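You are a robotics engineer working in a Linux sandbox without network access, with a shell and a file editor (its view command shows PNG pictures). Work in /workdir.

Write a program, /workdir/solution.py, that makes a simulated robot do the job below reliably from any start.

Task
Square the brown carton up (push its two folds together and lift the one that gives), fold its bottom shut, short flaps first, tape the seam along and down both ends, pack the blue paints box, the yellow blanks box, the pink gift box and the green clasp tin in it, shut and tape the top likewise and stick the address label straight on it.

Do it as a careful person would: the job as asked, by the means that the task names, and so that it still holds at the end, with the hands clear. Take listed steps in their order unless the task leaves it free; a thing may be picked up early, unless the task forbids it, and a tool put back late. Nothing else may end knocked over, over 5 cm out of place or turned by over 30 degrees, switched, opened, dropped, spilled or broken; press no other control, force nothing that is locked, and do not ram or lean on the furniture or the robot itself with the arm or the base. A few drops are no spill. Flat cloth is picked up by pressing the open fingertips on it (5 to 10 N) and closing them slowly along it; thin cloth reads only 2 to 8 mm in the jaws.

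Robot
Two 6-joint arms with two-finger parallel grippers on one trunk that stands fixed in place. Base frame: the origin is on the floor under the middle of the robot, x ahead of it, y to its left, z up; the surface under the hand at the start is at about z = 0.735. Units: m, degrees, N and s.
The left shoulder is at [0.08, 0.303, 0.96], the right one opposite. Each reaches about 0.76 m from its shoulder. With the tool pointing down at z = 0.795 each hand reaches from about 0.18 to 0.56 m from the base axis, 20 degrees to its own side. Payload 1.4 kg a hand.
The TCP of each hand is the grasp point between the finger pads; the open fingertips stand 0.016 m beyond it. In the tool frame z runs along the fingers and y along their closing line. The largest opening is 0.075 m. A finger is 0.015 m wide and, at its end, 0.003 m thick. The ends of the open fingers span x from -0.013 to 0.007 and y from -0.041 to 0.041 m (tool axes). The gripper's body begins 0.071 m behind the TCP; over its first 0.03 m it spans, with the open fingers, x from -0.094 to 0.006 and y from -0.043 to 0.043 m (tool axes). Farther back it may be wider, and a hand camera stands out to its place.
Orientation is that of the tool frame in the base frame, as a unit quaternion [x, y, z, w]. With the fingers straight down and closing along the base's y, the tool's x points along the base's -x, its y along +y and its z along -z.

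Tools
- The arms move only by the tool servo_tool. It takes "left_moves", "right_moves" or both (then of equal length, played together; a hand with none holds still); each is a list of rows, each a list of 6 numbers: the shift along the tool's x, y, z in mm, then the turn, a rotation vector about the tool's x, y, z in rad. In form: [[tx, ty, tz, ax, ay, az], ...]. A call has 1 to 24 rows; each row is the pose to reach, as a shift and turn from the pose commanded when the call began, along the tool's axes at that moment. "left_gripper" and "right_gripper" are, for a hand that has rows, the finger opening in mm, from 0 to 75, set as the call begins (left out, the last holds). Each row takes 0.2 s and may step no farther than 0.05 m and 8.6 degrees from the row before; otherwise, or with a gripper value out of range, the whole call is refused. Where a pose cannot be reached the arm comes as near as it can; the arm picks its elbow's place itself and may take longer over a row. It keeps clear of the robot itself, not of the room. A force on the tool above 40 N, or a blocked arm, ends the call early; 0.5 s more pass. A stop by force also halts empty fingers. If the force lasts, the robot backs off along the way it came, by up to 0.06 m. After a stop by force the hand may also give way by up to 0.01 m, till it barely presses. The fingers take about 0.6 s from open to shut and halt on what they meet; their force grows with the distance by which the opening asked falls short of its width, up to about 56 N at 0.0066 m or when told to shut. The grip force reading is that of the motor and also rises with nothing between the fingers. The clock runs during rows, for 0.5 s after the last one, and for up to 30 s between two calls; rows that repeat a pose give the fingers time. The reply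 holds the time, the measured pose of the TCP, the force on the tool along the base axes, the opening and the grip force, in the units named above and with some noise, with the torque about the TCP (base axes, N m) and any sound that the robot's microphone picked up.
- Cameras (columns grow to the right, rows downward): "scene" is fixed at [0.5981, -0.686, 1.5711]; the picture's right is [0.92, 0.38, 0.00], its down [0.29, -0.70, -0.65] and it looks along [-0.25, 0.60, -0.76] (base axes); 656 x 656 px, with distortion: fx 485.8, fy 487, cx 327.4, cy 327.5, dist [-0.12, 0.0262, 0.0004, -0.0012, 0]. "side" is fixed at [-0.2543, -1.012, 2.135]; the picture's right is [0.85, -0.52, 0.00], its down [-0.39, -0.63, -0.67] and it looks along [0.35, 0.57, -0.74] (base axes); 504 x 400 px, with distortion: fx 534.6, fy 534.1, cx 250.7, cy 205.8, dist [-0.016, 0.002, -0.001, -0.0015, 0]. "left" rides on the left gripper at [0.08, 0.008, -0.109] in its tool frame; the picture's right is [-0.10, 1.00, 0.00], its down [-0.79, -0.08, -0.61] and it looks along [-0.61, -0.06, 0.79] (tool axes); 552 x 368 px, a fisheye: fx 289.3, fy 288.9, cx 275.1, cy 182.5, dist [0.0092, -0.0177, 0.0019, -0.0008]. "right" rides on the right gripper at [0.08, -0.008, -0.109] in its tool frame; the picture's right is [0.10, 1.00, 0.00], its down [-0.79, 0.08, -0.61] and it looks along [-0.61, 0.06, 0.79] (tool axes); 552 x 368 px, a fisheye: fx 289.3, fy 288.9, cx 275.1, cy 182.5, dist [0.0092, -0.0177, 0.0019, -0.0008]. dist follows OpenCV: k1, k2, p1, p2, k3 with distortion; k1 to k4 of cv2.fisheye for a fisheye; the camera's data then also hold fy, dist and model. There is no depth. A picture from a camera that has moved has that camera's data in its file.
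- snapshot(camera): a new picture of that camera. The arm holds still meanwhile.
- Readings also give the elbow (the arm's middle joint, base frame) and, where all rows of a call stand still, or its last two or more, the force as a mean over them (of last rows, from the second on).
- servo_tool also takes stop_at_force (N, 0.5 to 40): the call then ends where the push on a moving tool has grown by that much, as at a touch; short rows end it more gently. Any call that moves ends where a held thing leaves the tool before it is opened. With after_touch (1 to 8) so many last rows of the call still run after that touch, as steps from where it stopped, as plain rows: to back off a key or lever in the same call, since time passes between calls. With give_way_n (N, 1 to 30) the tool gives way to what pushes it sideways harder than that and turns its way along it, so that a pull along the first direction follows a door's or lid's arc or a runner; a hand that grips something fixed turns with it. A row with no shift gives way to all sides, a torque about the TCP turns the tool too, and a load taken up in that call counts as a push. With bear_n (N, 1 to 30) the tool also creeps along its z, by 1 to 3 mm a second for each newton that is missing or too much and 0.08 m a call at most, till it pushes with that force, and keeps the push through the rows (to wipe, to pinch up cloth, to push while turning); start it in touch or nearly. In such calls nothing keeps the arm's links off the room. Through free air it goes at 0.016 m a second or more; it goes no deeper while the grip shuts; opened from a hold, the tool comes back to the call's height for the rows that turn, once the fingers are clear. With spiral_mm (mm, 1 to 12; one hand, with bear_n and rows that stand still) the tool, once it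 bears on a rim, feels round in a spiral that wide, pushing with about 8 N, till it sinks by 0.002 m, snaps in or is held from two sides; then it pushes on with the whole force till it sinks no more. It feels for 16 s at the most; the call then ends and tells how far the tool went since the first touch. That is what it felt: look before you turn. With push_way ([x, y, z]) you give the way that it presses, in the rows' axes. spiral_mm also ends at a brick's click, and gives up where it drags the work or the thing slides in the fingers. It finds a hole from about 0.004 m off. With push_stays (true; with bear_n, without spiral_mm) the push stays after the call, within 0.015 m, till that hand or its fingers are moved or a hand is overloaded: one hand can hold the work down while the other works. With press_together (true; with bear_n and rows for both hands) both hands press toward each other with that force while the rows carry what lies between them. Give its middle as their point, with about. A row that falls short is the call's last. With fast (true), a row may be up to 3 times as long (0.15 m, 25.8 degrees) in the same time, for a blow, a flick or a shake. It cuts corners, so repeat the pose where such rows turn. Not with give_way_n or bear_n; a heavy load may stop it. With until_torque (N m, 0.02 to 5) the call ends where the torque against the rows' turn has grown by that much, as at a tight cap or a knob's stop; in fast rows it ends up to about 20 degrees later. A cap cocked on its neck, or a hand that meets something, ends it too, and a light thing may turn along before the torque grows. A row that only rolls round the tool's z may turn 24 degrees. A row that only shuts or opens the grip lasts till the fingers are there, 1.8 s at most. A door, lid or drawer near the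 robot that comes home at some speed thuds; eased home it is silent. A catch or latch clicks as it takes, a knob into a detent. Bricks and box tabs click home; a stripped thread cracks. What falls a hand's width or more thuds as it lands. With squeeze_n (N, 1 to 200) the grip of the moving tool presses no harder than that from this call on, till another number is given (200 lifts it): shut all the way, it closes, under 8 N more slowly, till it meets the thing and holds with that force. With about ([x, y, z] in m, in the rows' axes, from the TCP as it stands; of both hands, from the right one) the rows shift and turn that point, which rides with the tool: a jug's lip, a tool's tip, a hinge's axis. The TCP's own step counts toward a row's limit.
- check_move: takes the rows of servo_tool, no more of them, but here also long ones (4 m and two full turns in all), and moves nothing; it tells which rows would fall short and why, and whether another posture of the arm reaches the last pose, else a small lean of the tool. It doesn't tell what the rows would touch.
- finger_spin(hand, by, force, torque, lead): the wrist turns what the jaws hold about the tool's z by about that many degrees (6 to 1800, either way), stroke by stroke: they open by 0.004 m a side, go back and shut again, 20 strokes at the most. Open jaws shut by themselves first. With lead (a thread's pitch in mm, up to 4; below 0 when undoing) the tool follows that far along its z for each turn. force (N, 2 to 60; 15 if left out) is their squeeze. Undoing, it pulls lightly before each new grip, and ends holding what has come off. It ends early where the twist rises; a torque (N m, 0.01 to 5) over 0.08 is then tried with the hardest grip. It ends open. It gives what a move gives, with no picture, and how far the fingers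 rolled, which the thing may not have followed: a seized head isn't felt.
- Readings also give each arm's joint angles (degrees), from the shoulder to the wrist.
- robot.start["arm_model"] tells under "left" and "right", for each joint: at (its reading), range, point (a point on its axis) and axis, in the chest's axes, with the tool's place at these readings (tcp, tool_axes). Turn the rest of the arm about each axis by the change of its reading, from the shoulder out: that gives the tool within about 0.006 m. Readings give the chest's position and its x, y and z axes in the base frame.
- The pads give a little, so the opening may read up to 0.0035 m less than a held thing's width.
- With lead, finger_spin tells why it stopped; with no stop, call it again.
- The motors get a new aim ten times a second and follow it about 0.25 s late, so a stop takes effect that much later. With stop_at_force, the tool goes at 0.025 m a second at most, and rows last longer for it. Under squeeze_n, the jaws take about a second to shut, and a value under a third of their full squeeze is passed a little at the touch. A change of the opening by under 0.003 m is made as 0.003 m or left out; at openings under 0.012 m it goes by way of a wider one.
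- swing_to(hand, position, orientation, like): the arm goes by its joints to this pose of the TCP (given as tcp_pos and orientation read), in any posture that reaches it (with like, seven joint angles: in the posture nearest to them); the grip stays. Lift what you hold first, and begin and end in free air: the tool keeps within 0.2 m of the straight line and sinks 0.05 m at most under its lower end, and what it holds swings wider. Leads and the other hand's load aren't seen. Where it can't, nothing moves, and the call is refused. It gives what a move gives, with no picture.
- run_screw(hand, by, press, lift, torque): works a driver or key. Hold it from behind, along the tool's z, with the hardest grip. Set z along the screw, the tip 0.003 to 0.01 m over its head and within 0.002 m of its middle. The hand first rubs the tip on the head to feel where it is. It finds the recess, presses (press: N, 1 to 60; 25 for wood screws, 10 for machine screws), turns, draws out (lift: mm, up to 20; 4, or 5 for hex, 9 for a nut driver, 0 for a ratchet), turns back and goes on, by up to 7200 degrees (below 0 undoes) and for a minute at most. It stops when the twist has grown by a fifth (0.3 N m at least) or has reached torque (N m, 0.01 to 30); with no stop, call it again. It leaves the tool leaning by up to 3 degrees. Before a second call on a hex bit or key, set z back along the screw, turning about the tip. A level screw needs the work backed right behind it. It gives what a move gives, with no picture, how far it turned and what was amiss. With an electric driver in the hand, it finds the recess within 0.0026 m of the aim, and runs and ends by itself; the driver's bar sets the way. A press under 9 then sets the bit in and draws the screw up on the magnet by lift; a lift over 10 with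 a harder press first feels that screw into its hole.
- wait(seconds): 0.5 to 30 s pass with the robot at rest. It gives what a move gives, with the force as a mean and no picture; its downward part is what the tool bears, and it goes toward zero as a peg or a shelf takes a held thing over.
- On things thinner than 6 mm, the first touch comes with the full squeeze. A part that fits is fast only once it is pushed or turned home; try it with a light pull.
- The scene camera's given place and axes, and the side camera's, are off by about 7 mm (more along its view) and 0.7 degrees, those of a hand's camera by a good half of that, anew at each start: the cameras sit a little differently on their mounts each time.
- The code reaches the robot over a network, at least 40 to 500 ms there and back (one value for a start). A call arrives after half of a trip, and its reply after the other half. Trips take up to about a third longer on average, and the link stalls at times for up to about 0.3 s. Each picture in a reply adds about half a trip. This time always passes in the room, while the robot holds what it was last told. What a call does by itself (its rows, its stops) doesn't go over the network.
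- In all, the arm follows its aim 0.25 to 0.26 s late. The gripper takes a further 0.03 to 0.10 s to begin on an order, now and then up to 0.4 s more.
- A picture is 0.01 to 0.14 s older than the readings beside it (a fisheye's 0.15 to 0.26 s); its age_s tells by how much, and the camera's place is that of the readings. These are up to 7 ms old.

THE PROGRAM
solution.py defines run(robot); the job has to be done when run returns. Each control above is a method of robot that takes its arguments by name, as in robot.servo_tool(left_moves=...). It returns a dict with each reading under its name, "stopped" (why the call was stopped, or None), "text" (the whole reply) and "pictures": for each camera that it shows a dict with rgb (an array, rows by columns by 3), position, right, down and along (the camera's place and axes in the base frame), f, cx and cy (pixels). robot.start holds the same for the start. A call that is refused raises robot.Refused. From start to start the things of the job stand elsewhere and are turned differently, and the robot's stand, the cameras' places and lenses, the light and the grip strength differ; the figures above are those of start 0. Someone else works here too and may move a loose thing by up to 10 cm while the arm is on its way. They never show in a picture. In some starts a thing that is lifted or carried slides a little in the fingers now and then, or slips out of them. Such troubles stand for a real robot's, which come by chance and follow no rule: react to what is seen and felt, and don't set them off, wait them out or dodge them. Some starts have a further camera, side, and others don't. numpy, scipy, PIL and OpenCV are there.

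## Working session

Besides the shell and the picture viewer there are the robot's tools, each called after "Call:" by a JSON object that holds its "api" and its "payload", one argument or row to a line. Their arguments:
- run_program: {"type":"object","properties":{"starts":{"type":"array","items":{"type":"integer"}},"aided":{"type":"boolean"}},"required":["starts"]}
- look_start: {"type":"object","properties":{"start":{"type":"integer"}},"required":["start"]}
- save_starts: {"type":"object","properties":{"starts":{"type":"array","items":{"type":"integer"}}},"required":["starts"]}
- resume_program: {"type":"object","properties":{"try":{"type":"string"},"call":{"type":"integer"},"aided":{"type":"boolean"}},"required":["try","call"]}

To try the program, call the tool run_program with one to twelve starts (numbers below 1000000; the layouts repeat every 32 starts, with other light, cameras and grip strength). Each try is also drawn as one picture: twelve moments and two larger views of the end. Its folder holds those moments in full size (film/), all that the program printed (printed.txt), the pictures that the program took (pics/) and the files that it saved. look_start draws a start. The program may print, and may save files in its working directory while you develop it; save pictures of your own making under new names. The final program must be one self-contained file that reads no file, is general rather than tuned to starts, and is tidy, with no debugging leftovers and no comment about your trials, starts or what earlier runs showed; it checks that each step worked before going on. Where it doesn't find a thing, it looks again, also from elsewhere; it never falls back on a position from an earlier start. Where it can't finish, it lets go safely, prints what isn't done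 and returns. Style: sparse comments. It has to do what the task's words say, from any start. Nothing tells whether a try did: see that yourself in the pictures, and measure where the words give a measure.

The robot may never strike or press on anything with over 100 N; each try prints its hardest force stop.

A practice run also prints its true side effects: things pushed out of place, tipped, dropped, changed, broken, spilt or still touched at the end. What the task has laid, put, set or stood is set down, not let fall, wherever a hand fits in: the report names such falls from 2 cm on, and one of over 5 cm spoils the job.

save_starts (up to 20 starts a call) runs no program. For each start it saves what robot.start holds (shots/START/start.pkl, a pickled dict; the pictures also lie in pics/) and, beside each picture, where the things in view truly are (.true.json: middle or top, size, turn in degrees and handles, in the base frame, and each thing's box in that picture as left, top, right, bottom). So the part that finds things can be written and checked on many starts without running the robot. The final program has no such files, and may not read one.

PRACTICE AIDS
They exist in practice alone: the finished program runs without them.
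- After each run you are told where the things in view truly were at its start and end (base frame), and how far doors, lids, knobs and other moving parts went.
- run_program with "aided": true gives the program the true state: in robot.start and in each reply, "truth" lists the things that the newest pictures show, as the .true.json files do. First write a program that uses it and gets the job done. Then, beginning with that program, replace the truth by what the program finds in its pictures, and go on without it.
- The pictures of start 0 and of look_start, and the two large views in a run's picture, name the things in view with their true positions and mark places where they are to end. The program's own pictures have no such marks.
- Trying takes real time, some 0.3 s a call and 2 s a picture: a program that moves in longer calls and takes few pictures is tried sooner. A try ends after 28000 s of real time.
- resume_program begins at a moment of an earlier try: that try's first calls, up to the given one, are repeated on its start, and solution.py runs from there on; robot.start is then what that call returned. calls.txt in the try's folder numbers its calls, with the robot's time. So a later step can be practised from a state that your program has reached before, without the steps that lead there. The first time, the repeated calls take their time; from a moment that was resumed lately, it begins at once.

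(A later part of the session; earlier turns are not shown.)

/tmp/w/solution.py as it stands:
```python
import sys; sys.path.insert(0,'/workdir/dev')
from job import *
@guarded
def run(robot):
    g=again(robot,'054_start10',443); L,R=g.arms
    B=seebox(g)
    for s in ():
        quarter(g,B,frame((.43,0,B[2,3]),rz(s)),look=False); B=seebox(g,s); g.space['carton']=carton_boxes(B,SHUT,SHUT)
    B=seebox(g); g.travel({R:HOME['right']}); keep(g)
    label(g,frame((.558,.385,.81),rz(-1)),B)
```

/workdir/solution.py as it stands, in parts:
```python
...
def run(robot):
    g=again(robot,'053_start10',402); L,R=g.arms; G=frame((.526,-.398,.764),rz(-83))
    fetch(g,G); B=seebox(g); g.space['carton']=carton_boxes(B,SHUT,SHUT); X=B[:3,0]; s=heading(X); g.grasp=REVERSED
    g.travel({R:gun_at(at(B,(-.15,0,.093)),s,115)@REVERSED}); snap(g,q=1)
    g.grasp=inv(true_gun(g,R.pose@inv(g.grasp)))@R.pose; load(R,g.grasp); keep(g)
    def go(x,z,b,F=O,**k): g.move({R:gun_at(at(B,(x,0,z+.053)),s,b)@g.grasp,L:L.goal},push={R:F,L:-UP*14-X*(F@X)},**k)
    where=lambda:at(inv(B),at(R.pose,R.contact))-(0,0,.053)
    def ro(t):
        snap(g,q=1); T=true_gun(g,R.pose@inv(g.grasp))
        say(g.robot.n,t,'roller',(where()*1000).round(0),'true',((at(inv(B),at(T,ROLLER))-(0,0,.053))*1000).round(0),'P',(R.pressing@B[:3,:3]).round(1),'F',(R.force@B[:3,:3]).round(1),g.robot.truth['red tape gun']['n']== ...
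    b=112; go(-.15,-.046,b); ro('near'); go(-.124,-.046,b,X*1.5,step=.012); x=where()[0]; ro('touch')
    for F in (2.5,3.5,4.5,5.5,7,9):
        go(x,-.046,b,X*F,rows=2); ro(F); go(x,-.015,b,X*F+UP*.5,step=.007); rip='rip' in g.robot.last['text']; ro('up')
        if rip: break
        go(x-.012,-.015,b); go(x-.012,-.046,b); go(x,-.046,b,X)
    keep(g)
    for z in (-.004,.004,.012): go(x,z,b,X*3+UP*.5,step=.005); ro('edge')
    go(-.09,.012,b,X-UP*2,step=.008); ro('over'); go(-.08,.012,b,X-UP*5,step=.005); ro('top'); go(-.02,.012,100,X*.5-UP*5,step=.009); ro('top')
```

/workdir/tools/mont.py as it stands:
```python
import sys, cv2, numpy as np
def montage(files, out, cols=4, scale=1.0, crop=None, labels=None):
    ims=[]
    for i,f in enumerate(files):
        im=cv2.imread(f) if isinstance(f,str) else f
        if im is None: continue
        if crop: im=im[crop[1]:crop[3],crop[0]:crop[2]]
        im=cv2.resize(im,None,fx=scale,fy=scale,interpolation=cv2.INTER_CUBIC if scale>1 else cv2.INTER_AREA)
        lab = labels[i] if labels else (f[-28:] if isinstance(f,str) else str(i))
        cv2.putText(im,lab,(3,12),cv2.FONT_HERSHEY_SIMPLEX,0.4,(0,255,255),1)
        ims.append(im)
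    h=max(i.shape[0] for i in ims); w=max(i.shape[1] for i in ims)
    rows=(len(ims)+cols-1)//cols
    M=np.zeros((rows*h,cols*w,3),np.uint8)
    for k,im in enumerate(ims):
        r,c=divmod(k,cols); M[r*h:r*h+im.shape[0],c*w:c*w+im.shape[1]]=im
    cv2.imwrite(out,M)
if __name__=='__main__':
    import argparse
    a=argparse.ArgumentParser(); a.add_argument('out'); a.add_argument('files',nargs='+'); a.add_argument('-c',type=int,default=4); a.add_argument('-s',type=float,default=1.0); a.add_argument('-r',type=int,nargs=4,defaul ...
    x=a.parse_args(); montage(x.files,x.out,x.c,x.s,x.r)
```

Call:
{"api": "resume_program", "payload": {
  "try": "053_start10",
  "call": 402,
  "aided": true
}}

```text
start 10: the program ran to its end; ended at 613 s after 28 calls; force stops 0; side effects: order back top is still touched; order front top is still touched; order gun is still touched; picture: runs/056_start10/film.png
truly, at the start (base frame, m): brown carton middle [0.423, 0.124, 0.737], turned -90.0 degrees; blue paints box middle [0.332, 0.482, 0.754], turned -51.0 degrees; brown carton inside top [0.378, 0.124, 0.813], turned -90.0 degrees; yellow blanks box middle [0.291, 0.311, 0.752], turned 64.0 degrees; pink gift box middle [0.424, 0.381, 0.749], turned 3.0 degrees; green clasp tin middle [0.391, -0.422, 0.752], turned -113.0 degrees; address label middle [0.558, 0.384, 0.81], turned -90.0 degrees; brown carton back bottom flap middle [0.334, -0.026, 0.746], turned to 0.0 degrees (shut 90.0, open 0.0); brown carton back wall middle [0.423, -0.026, 0.746], turned to 178.0 degrees (shut 90.0, open 0.0); brown carton right wall middle [0.423, -0.061, 0.739], turned to 2.0 degrees (shut 90.0, open 0.0); brown carton front bottom flap middle [0.334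, 0.124, 0.737], turned to 0.0 degrees (shut 90.0, open 0.0); brown carton left bottom flap middle [0.338, 0.159, 0.743], turned to 0.0 degrees (shut 90.0, open 0.0); brown carton back top flap middle [0.512, -0.026, 0.746], turned to 0.0 degrees (shut 90.0, open 0.0); brown carton left wall middle [0.423, 0.159, 0.743], turned to 2.0 degrees (shut 90.0, open 0.0); red tape gun middle [0.446, -0.252, 0.764], turned 2.0 degrees; brown carton front top flap middle [0.512, 0.124, 0.737], turned to 0.0 degrees (shut 90.0, open 0.0)
truly, at the end (base frame, m): brown carton middle [0.502, 0.034, 0.787], turned -64.0 degrees; address label middle [0.558, 0.385, 0.81], turned -91.0 degrees; brown carton left top flap middle [0.399, 0.067, 0.832], turned to 93.7 degrees (shut 90.0, open 0.0); brown carton back top flap middle [0.397, -0.014, 0.838], turned to 90.4 degrees (shut 90.0, open 0.0); brown carton front top flap middle [0.468, 0.017, 0.838], turned to 90.4 degrees (shut 90.0, open 0.0); red tape gun middle [0.479, -0.091, 0.987], turned 120.0 degrees; brown carton left wall middle [0.383, 0.102, 0.787], turned to 91.4 degrees (shut 90.0, open 0.0); brown carton back wall middle [0.363, -0.031, 0.787], turned to 88.6 degrees (shut 90.0, open 0.0); brown carton right top flap middle [0.466, -0.064, 0.833], turned to 91.0 degrees (shut 90.0, open 0.0); brown carton right wall middle [0.482, -0.099, 0.787], turned to 91.4 degrees (shut 90.0, open 0.0); label feeder middle [0.584, 0.384, 0.772], turned -91.0 degrees; leaflet middle [0.837, 0.029, 0.868], turned -90.0 degrees
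truly, parts that move: brown carton back bottom flap turns from 90 (shut) to 0 (open) degrees: 0 at the start, 0 to 0 on the way, 0 at the end; brown carton back wall turns from 90 (shut) to 0 (open) degrees: 178 at the start, 88.6 to 178 on the way, 88.6 at the end; brown carton right wall turns from 90 (shut) to 0 (open) degrees: 2 at the start, 2 to 91.4 on the way, 91.4 at the end; brown carton front bottom flap turns from 90 (shut) to 0 (open) degrees: 0 at the start, 0 to 0 on the way, 0 at the end; brown carton left bottom flap turns from 90 (shut) to 0 (open) degrees: 0 at the start, 0 to 0 on the way, 0 at the end; brown carton back top flap turns from 90 (shut) to 0 (open) degrees: 0 at the start, 0 to 90.5 on the way, 90.4 at the end; brown carton left wall turns from 90 (shut) to 0 (open) degrees: 2 at the start, 2 to 91.4 on the way, 91.4 at the end; brown carton front top flap turns from 90 (shut) to 0 (open) degrees: 0 at the start, 0 to 90.4 on the way, 90.4 at the end
```

```bash
cd /workdir && cut -c1-190 runs/056_start10/log.txt; python3 tools/mont.py v/a.png $(ls runs/056_start10/snaps/*scene.png | tail -8) -c 4 -s 2.2 -r 270 290 430 430
```

```text
gun 0.0218
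407  C[0.502, 0.034, 0.787] y-64 t90 btfk=90.5 bwk=88.6 ftf=90.2 ltf=93.7 lw=91.4 rtf=91.5 rw=91.4
== checkpoint 410 
412 near roller [-144.    8.  -54.] true [-163.    6.  -61.] P [-0.1 -0.4  0.4] F [-1.7 -0.1 -2.4] True [0.502, 0.034, 0.787]
414 touch roller [-111.    4.  -45.] true [-126.    6.  -54.] P [-0.2  1.4  1.1] F [-1.2 -3.9 -6.6] True [0.502, 0.034, 0.787]
416 2.5 roller [-108.   -0.  -44.] true [-123.    3.  -54.] P [2.2 0.8 0.2] F [-4.8 -5.3 -6.3] True [0.502, 0.034, 0.787]
418 up roller [-109.   -3.  -10.] true [-123.    3.  -22.] P [1.8 2.1 1.3] F [-2.9  1.2 -7. ] True [0.502, 0.034, 0.787]
== checkpoint 418 
420 edge roller [-109.   -3.   -2.] true [-123.    3.  -14.] P [2.1 2.8 1.9] F [-2.9 -0.4 -8.1] True [0.502, 0.034, 0.787]
422 edge roller [-109.   -3.    7.] true [-123.    3.   -5.] P [2.1 2.7 1.8] F [-2.3  0.7 -7.7] True [0.502, 0.034, 0.787]
424 edge roller [-94.  -3.  24.] true [-101.    6.   12.] P [0.1 3.8 1.9] F [-1.   0.2 -6.7] True [0.502, 0.034, 0.787]
426 over roller [-75.   2.  22.] true [-87.   8.  11.] P [ 0.2 -1.9 -4.1] F [-2.3 -3.9 -2.3] True [0.502, 0.034, 0.787]
  [427] servo_tool None ['heard: rip']
428 top roller [-70.   0.  19.] true [-81.   5.  12.] P [ 0.3 -1.5 -6.4] F [-3.4 -2.7  0.7] True [0.502, 0.034, 0.787]
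  [429] servo_tool None ['heard: rip, rip']
430 top roller [-19.  -5.  20.] true [-37.   1.  11.] P [ 0.4 -0.7 -6. ] F [-1.1 -0.1 -1.8] True [0.502, 0.034, 0.787]
real time 118
```

View /workdir/v/a.png

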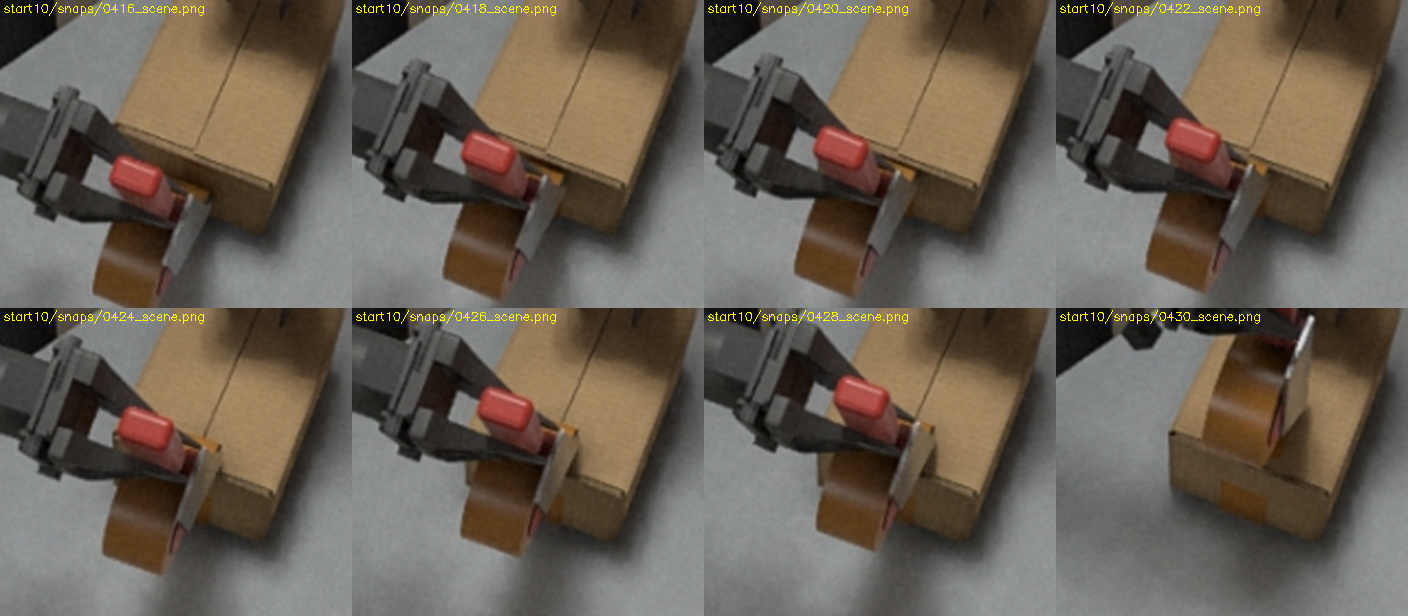

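```bash
cd /workdir && sed -i "s/rip='rip' in/rip='heard: rip' in/; s/for F in (2.5,3.5,4.5,5.5,7,9)/for F in (3.3,4,4.7,5.5,7,9)/; s/053_start10',402)/056_start10',410)/; s/^    fetch(g,G); B=seebox(g);/    B=seebox(g);/; /g.travel({R:gun_at/d; /g.grasp=inv(true_gun/d; s/; g.grasp=REVERSED$//" solution.py; sed -n 5,8p solution.py | cut -c1-150
```

```text
    g=again(robot,'056_start10',410); L,R=g.arms; G=frame((.526,-.398,.764),rz(-83))
    B=seebox(g); g.space['carton']=carton_boxes(B,SHUT,SHUT); X=B[:3,0]; s=heading(X)
    def go(x,z,b,F=O,**k): g.move({R:gun_at(at(B,(x,0,z+.053)),s,b)@g.grasp,L:L.goal},push={R:F,L:-UP*14-X*(F@X)},**k)
    where=lambda:at(inv(B),at(R.pose,R.contact))-(0,0,.053)
```

Call:
{"api": "resume_program", "payload": {
  "try": "056_start10",
  "call": 410,
  "aided": true
}}

```text
start 10: the program ran to its end; ended at 651 s after 59 calls; force stops 0; side effects: order back top is still touched; order gun is still touched; picture: runs/057_start10/film.png
truly, at the start (base frame, m): brown carton middle [0.423, 0.124, 0.737], turned -90.0 degrees; blue paints box middle [0.332, 0.482, 0.754], turned -51.0 degrees; brown carton inside top [0.378, 0.124, 0.813], turned -90.0 degrees; yellow blanks box middle [0.291, 0.311, 0.752], turned 64.0 degrees; pink gift box middle [0.424, 0.381, 0.749], turned 3.0 degrees; green clasp tin middle [0.391, -0.422, 0.752], turned -113.0 degrees; address label middle [0.558, 0.384, 0.81], turned -90.0 degrees; brown carton back bottom flap middle [0.334, -0.026, 0.746], turned to 0.0 degrees (shut 90.0, open 0.0); brown carton back wall middle [0.423, -0.026, 0.746], turned to 178.0 degrees (shut 90.0, open 0.0); brown carton right wall middle [0.423, -0.061, 0.739], turned to 2.0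 degrees (shut 90.0, open 0.0); brown carton front bottom flap middle [0.334, 0.124, 0.737], turned to 0.0 degrees (shut 90.0, open 0.0); brown carton left bottom flap middle [0.338, 0.159, 0.743], turned to 0.0 degrees (shut 90.0, open 0.0); brown carton back top flap middle [0.512, -0.026, 0.746], turned to 0.0 degrees (shut 90.0, open 0.0); brown carton left wall middle [0.423, 0.159, 0.743], turned to 2.0 degrees (shut 90.0, open 0.0); red tape gun middle [0.446, -0.252, 0.764], turned 2.0 degrees; brown carton front top flap middle [0.512, 0.124, 0.737], turned to 0.0 degrees (shut 90.0, open 0.0)
truly, at the end (base frame, m): brown carton middle [0.502, 0.034, 0.787], turned -64.0 degrees; address label middle [0.558, 0.385, 0.81], turned -91.0 degrees; brown carton left top flap middle [0.399, 0.067, 0.832], turned to 93.7 degrees (shut 90.0, open 0.0); brown carton back top flap middle [0.397, -0.014, 0.838], turned to 90.4 degrees (shut 90.0, open 0.0); brown carton front top flap middle [0.468, 0.017, 0.838], turned to 90.3 degrees (shut 90.0, open 0.0); red tape gun middle [0.477, -0.089, 0.986], turned 117.0 degrees; brown carton left wall middle [0.383, 0.102, 0.787], turned to 91.4 degrees (shut 90.0, open 0.0); brown carton back wall middle [0.363, -0.031, 0.787], turned to 88.6 degrees (shut 90.0, open 0.0); brown carton right top flap middle [0.466, -0.064, 0.834], turned to 90.6 degrees (shut 90.0, open 0.0); brown carton right wall middle [0.482, -0.099, 0.787], turned to 91.4 degrees (shut 90.0, open 0.0); label feeder middle [0.584, 0.384, 0.772], turned -91.0 degrees; leaflet middle [0.837, 0.029, 0.868], turned -90.0 degrees
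truly, parts that move: brown carton back bottom flap turns from 90 (shut) to 0 (open) degrees: 0 at the start, 0 to 0 on the way, 0 at the end; brown carton back wall turns from 90 (shut) to 0 (open) degrees: 178 at the start, 88.6 to 178 on the way, 88.6 at the end; brown carton right wall turns from 90 (shut) to 0 (open) degrees: 2 at the start, 2 to 91.4 on the way, 91.4 at the end; brown carton front bottom flap turns from 90 (shut) to 0 (open) degrees: 0 at the start, 0 to 0 on the way, 0 at the end; brown carton left bottom flap turns from 90 (shut) to 0 (open) degrees: 0 at the start, 0 to 0 on the way, 0 at the end; brown carton back top flap turns from 90 (shut) to 0 (open) degrees: 0 at the start, 0 to 90.5 on the way, 90.4 at the end; brown carton left wall turns from 90 (shut) to 0 (open) degrees: 2 at the start, 2 to 91.4 on the way, 91.4 at the end; brown carton front top flap turns from 90 (shut) to 0 (open) degrees: 0 at the start, 0 to 90.3 on the way, 90.3 at the end
```

```bash
cd /workdir && cut -c1-130 runs/057_start10/log.txt; python3 tools/mont.py v/a.png $(ls runs/057_start10/snaps/*scene.png | tail -4) -c 4 -s 2.2 -r 270 290 430 430
```

```text
411  C[0.502, 0.034, 0.787] y-64 t90 btfk=90.5 bwk=88.6 ftf=90.1 ltf=93.7 lw=91.4 rtf=91.5 rw=91.4
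413 near roller [-144.    7.  -54.] true [-164.    5.  -61.] P [-0.2 -0.3  0.5] F [-1.2 -0.6 -1.3] True [0.502, 0.034, 0.787]
415 touch roller [-111.    4.  -46.] true [-125.    6.  -56.] P [0.  1.3 0.8] F [-2.2 -5.  -7.6] True [0.502, 0.034, 0.787]
417 3.3 roller [-107.    0.  -44.] true [-124.    4.  -54.] P [ 2.8  0.7 -0. ] F [-6.5 -4.4 -7.1] True [0.502, 0.034, 0.787]
419 up roller [-109.   -4.   -9.] true [-124.    4.  -22.] P [2.7 1.7 0.7] F [-3.1  0.5 -8.4] True [0.502, 0.034, 0.787]
  [422] servo_tool None ['heard: rip']
424 4 roller [-107.   -1.  -42.] true [-124.    3.  -52.] P [3.  1.9 0.9] F [-5.5 -3.9 -6.4] True [0.502, 0.034, 0.787]
  [425] servo_tool None ['heard: snap, rip']
426 up roller [-108.   -1.  -12.] true [-123.    6.  -25.] P [3.  2.5 1.8] F [-2.9  0.4 -8.1] True [0.502, 0.034, 0.787]
  [430] servo_tool None ['heard: snap, rip']
431 4.7 roller [-106.    2.  -45.] true [-123.    5.  -55.] P [3.8 1.6 0.8] F [-5.9 -2.7 -5.6] True [0.502, 0.034, 0.787]
  [432] servo_tool None ['heard: snap, rip']
433 up roller [-107.   -1.  -13.] true [-124.    5.  -27.] P [3.6 2.6 1.8] F [-3.8  0.5 -8.9] True [0.502, 0.034, 0.787]
  [435] servo_tool None ['heard: snap']
  [437] servo_tool None ['heard: rip']
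438 5.5 roller [-106.    1.  -43.] true [-124.    4.  -54.] P [4.6 1.1 0.1] F [-6.4 -3.7 -8. ] True [0.502, 0.034, 0.787]
  [439] servo_tool None ['heard: snap, rip']
440 up roller [-106.    0.  -13.] true [-123.    7.  -26.] P [4.6 1.4 1. ] F [-4.5  0.4 -8.2] True [0.502, 0.034, 0.787]
  [442] servo_tool None ['heard: snap']
  [444] servo_tool None ['heard: rip']
445 7 roller [-104.    1.  -43.] true [-123.    5.  -53.] P [5.7 1.8 0.6] F [-8.1 -4.2 -6.8] True [0.502, 0.034, 0.787]
  [446] servo_tool None ['heard: snap, rip']
447 up roller [-105.    1.  -14.] true [-124.    9.  -28.] P [5.6 2.5 1.7] F [-6.  -0.2 -8.5] True [0.502, 0.034, 0.787]
  [449] servo_tool None ['heard: snap']
  [451] servo_tool None ['heard: rip']
452 9 roller [-102.    2.  -44.] true [-124.    5.  -55.] P [7.6 1.5 0.1] F [-9.  -1.5 -5.3] True [0.502, 0.034, 0.787]
  [453] servo_tool None ['heard: snap, rip']
454 up roller [-101.    3.  -13.] true [-124.    9.  -30.] P [7.5 1.7 1. ] F [-8.4  0.2 -8.6] True [0.502, 0.034, 0.787]
  [456] servo_tool None ['heard: snap']
== checkpoint 457 
459 edge roller [-108.   -2.   -0.] true [-123.    4.  -13.] P [2.3 1.4 0.9] F [-2.3 -0.2 -7.7] True [0.502, 0.034, 0.787]
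461 edge roller [-108.   -2.    7.] true [-123.    3.   -7.] P [2.2 1.9 1.3] F [-3.4  0.1 -8.1] True [0.502, 0.034, 0.787]
463 edge roller [-101.   -3.   21.] true [-116.    4.    9.] P [1.5 1.9 0.6] F [-1.9  0.6 -6.1] True [0.502, 0.034, 0.787]
465 over roller [-79.  -0.  22.] true [-90.   3.  12.] P [ 0.4 -1.4 -3.8] F [-3.  -4.2 -1.5] True [0.502, 0.034, 0.787]
  [466] servo_tool None ['heard: rip']
467 top roller [-72.  -1.  20.] true [-83.   2.  12.] P [ 0.5 -1.5 -6.6] F [-1.6 -3.3  0.2] True [0.502, 0.034, 0.787]
  [468] servo_tool None ['heard: rip, rip']
469 top roller [-16.  -4.  20.] true [-33.   2.  11.] P [-0.  -0.1 -5.6] F [-0.6 -0.6 -1.2] True [0.502, 0.034, 0.787]
real time 203
```

View /workdir/v/a.png

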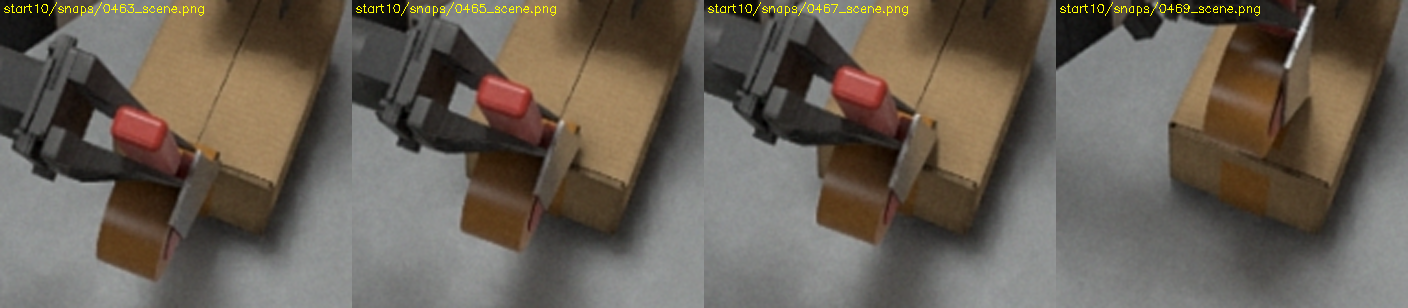

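```bash
cd /workdir; wc -l dev/*.py tools/*; cat dev/geo.py dev/kin.py
```

```text
   28 dev/dbg.py
   85 dev/ex.py
  136 dev/geo.py
   64 dev/harness.py
  188 dev/job.py
   50 dev/kin.py
   65 dev/plan.py
  318 dev/rig.py
   36 dev/rig0.py
   70 dev/see0.py
   23 tools/dry.py
    5 tools/last.sh
    2 tools/log.sh
   22 tools/maps.py
   21 tools/mont.py
   13 tools/rect.py
    7 tools/tru.py
 1133 total
import math
import numpy as np
import cv2
from scipy.spatial.transform import Rotation as Rot


def vec(*a):
    return np.array(a, float)


def unit(v):
    return np.asarray(v, float) / np.linalg.norm(v)


def frame(p=(0, 0, 0), R=None):
    T = np.eye(4)
    T[:3, 3] = p
    if R is not None:
        T[:3, :3] = R
    return T


def turn(axis, deg):
    return cv2.Rodrigues(unit(axis) * np.radians(deg))[0]


def rx(deg):
    c, s = math.cos(math.radians(deg)), math.sin(math.radians(deg))
    return np.array([(1, 0, 0), (0, c, -s), (0, s, c)])


def ry(deg):
    c, s = math.cos(math.radians(deg)), math.sin(math.radians(deg))
    return np.array([(c, 0, s), (0, 1, 0), (-s, 0, c)])


def rz(deg):
    c, s = math.cos(math.radians(deg)), math.sin(math.radians(deg))
    return np.array([(c, -s, 0), (s, c, 0), (0, 0, 1)])


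def inv(T):
    return frame(-T[:3, :3].T @ T[:3, 3], T[:3, :3].T)


def at(T, p):
    return np.asarray(p, float) @ T[:3, :3].T + T[:3, 3]


def rotvec(R):
    return Rot.from_matrix(R).as_rotvec()


def twist(x):
    return frame(x[:3], cv2.Rodrigues(np.array(x[3:6], float))[0])


def shifted(T, d):
    return frame(T[:3, 3] + d, T[:3, :3])


def blend(A, B, s):
    w = rotvec(A[:3, :3].T @ B[:3, :3])
    return frame(A[:3, 3] * (1 - s) + B[:3, 3] * s, A[:3, :3] @ Rot.from_rotvec(w * s).as_matrix())


def apart(A, B):
    return np.linalg.norm(A[:3, 3] - B[:3, 3]), np.degrees(np.linalg.norm(rotvec(A[:3, :3].T @ B[:3, :3])))


def wrap(deg, period=360):
    return (deg + period / 2) % period - period / 2


def heading(v):
    return np.degrees(np.arctan2(v[1], v[0]))


DOWN = np.diag([-1.0, 1.0, -1.0])


def down(yaw=0, pitch=0, roll=0):
    """Fingers down, leaned forward by pitch towards the heading yaw, then rolled."""
    return rz(yaw) @ ry(-pitch) @ DOWN @ rz(roll)


class View:
    """One picture with its lens and pose."""

    def __init__(self, pic, name=''):
        self.name, self.rgb = name, np.ascontiguousarray(pic['rgb'])
        axes = np.column_stack([pic['right'], pic['down'], pic['along']])
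        self.T = frame(pic['position'], Rot.from_matrix(axes).as_matrix())
        self.f = vec(pic['f'], pic.get('fy', pic['f']))
        self.c = vec(pic['cx'], pic['cy'])
        self.k = np.array(pic.get('dist', np.zeros(5)), float)
        self.fisheye = pic.get('model') == 'fisheye'
        self.h, self.w = self.rgb.shape[:2]

    def lens(self, P):
        k = self.k
        if self.fisheye:
            r = np.hypot(P[..., 0], P[..., 1]) + 1e-12
            t = np.arctan2(r, P[..., 2])
            u = np.minimum(t, 1.4) ** 2
            s = t * (1 + u * (k[0] + u * (k[1] + u * (k[2] + u * k[3])))) / r
            return P[..., :2] * s[..., None] * self.f + self.c
        z = np.maximum(P[..., 2], 1e-3)
        x, y = P[..., 0] / z, P[..., 1] / z
        u = np.minimum(x * x + y * y, 1.5)
        s = 1 + u * (k[0] + u * (k[1] + u * k[4]))
        xd = x * s + 2 * k[2] * x * y + k[3] * (u + 2 * x * x)
        yd = y * s + k[2] * (u + 2 * y * y) + 2 * k[3] * x * y
        return np.stack([xd, yd], -1) * self.f + self.c

    def pixel(self, P, T=None):
        return self.lens(at(inv(self.T if T is None else T), P))

    def local_ray(self, uv):
        uv = np.asarray(uv, float)
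        m = (uv - self.c) / self.f
        for _ in range(12):
            if self.fisheye:
                t = np.linalg.norm(m, axis=-1, keepdims=True) + 1e-12
                d = np.concatenate([m * np.sin(t) / t, np.cos(t)], -1)
            else:
                d = np.concatenate([m, np.ones_like(m[..., :1])], -1)
            m = m + (uv - self.lens(d)) / self.f
        return d / np.linalg.norm(d, axis=-1, keepdims=True)

    def ray(self, uv):
        return self.local_ray(uv) @ self.T[:3, :3].T

    def ground(self, uv, z):
        d = self.ray(uv)
        return self.T[:3, 3] + d * ((z - self.T[2, 3]) / np.minimum(d[..., 2], -1e-3))[..., None]
from geo import *

UPPER, FORE, CRANK, NECK = 0.264, 0.2522, 13.76, 0.074
WRIST = vec(-0.044, 0, -0.1664)
LOW, HIGH = vec(-140, -86, 4, -86, -86, -116), vec(140, 116, 173, 86, 86, 116)


def forward(side, q):
    """Tool pose and the six joint axes (point, direction) for the angles heading, shoulder, elbow, pitch, yaw, roll."""
    base = vec(0.06, 0.3 * side, 0.96)
    H = rz(q[0])
    n = H[:, 1]
    shoulder = base + 0.02 * H[:, 0]
    elbow = shoulder + UPPER * (H @ ry(q[1]))[:, 2]
    knuckle = elbow + FORE * (H @ ry(q[1] + q[2] - CRANK))[:, 2]
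    N = H @ ry(q[1] + q[2] + q[3])
    wrist = knuckle + NECK * N[:, 2]
    R = N @ rx(-q[4]) @ rz(q[5])
    points = np.array([base, shoulder, elbow, knuckle, wrist, wrist])
    axes = np.array([(0, 0, 1), n, n, n, -N[:, 0], R[:, 2]])
    return frame(wrist - R @ WRIST, R), points, axes


def inverse(side, T):
    """Joint angles for a tool pose and how many degrees they stay off their ends (negative: out of reach)."""
    w = at(T, WRIST) - vec(0.06, 0.3 * side, 0.96)
    h = heading(w)
    H = rz(h)
    R, w = H.T @ T[:3, :3], H.T @ w
    pitch = np.degrees(np.arctan2(R[0, 2], R[2, 2])) % 360
    pitch -= 360 * (pitch > 300)
    yaw = np.degrees(np.arcsin(np.clip(R[1, 2], -1, 1)))
    roll = np.degrees(np.arctan2(R[1, 0], R[1, 1]))
    a, b = w[0] - 0.02 - NECK * np.sin(np.radians(pitch)), w[2] - NECK * np.cos(np.radians(pitch))
    c = (a * a + b * b - UPPER ** 2 - FORE ** 2) / (2 * UPPER * FORE)
    bend = np.arccos(np.clip(c, -1, 1))
    shoulder = np.degrees(np.arctan2(a, b) - np.arctan2(FORE * np.sin(bend), UPPER + FORE * np.cos(bend)))
    elbow = np.degrees(bend) + CRANK
    q = vec(h, shoulder, elbow, pitch - shoulder - elbow, yaw, roll)
    room = min((q - LOW).min(), (HIGH - q).min(), (0.96 - c) * 150)
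    return q, room


def joints_of(side, read):
    return vec(-side * read[0], read[1], read[3], read[4], side * (read[5] - 90), -side * read[6])


def jacobian(side, q, point=None):
    T, P, A = forward(side, q)
    return np.hstack([np.cross(A, (T[:3, 3] if point is None else point) - P), A]).T
```

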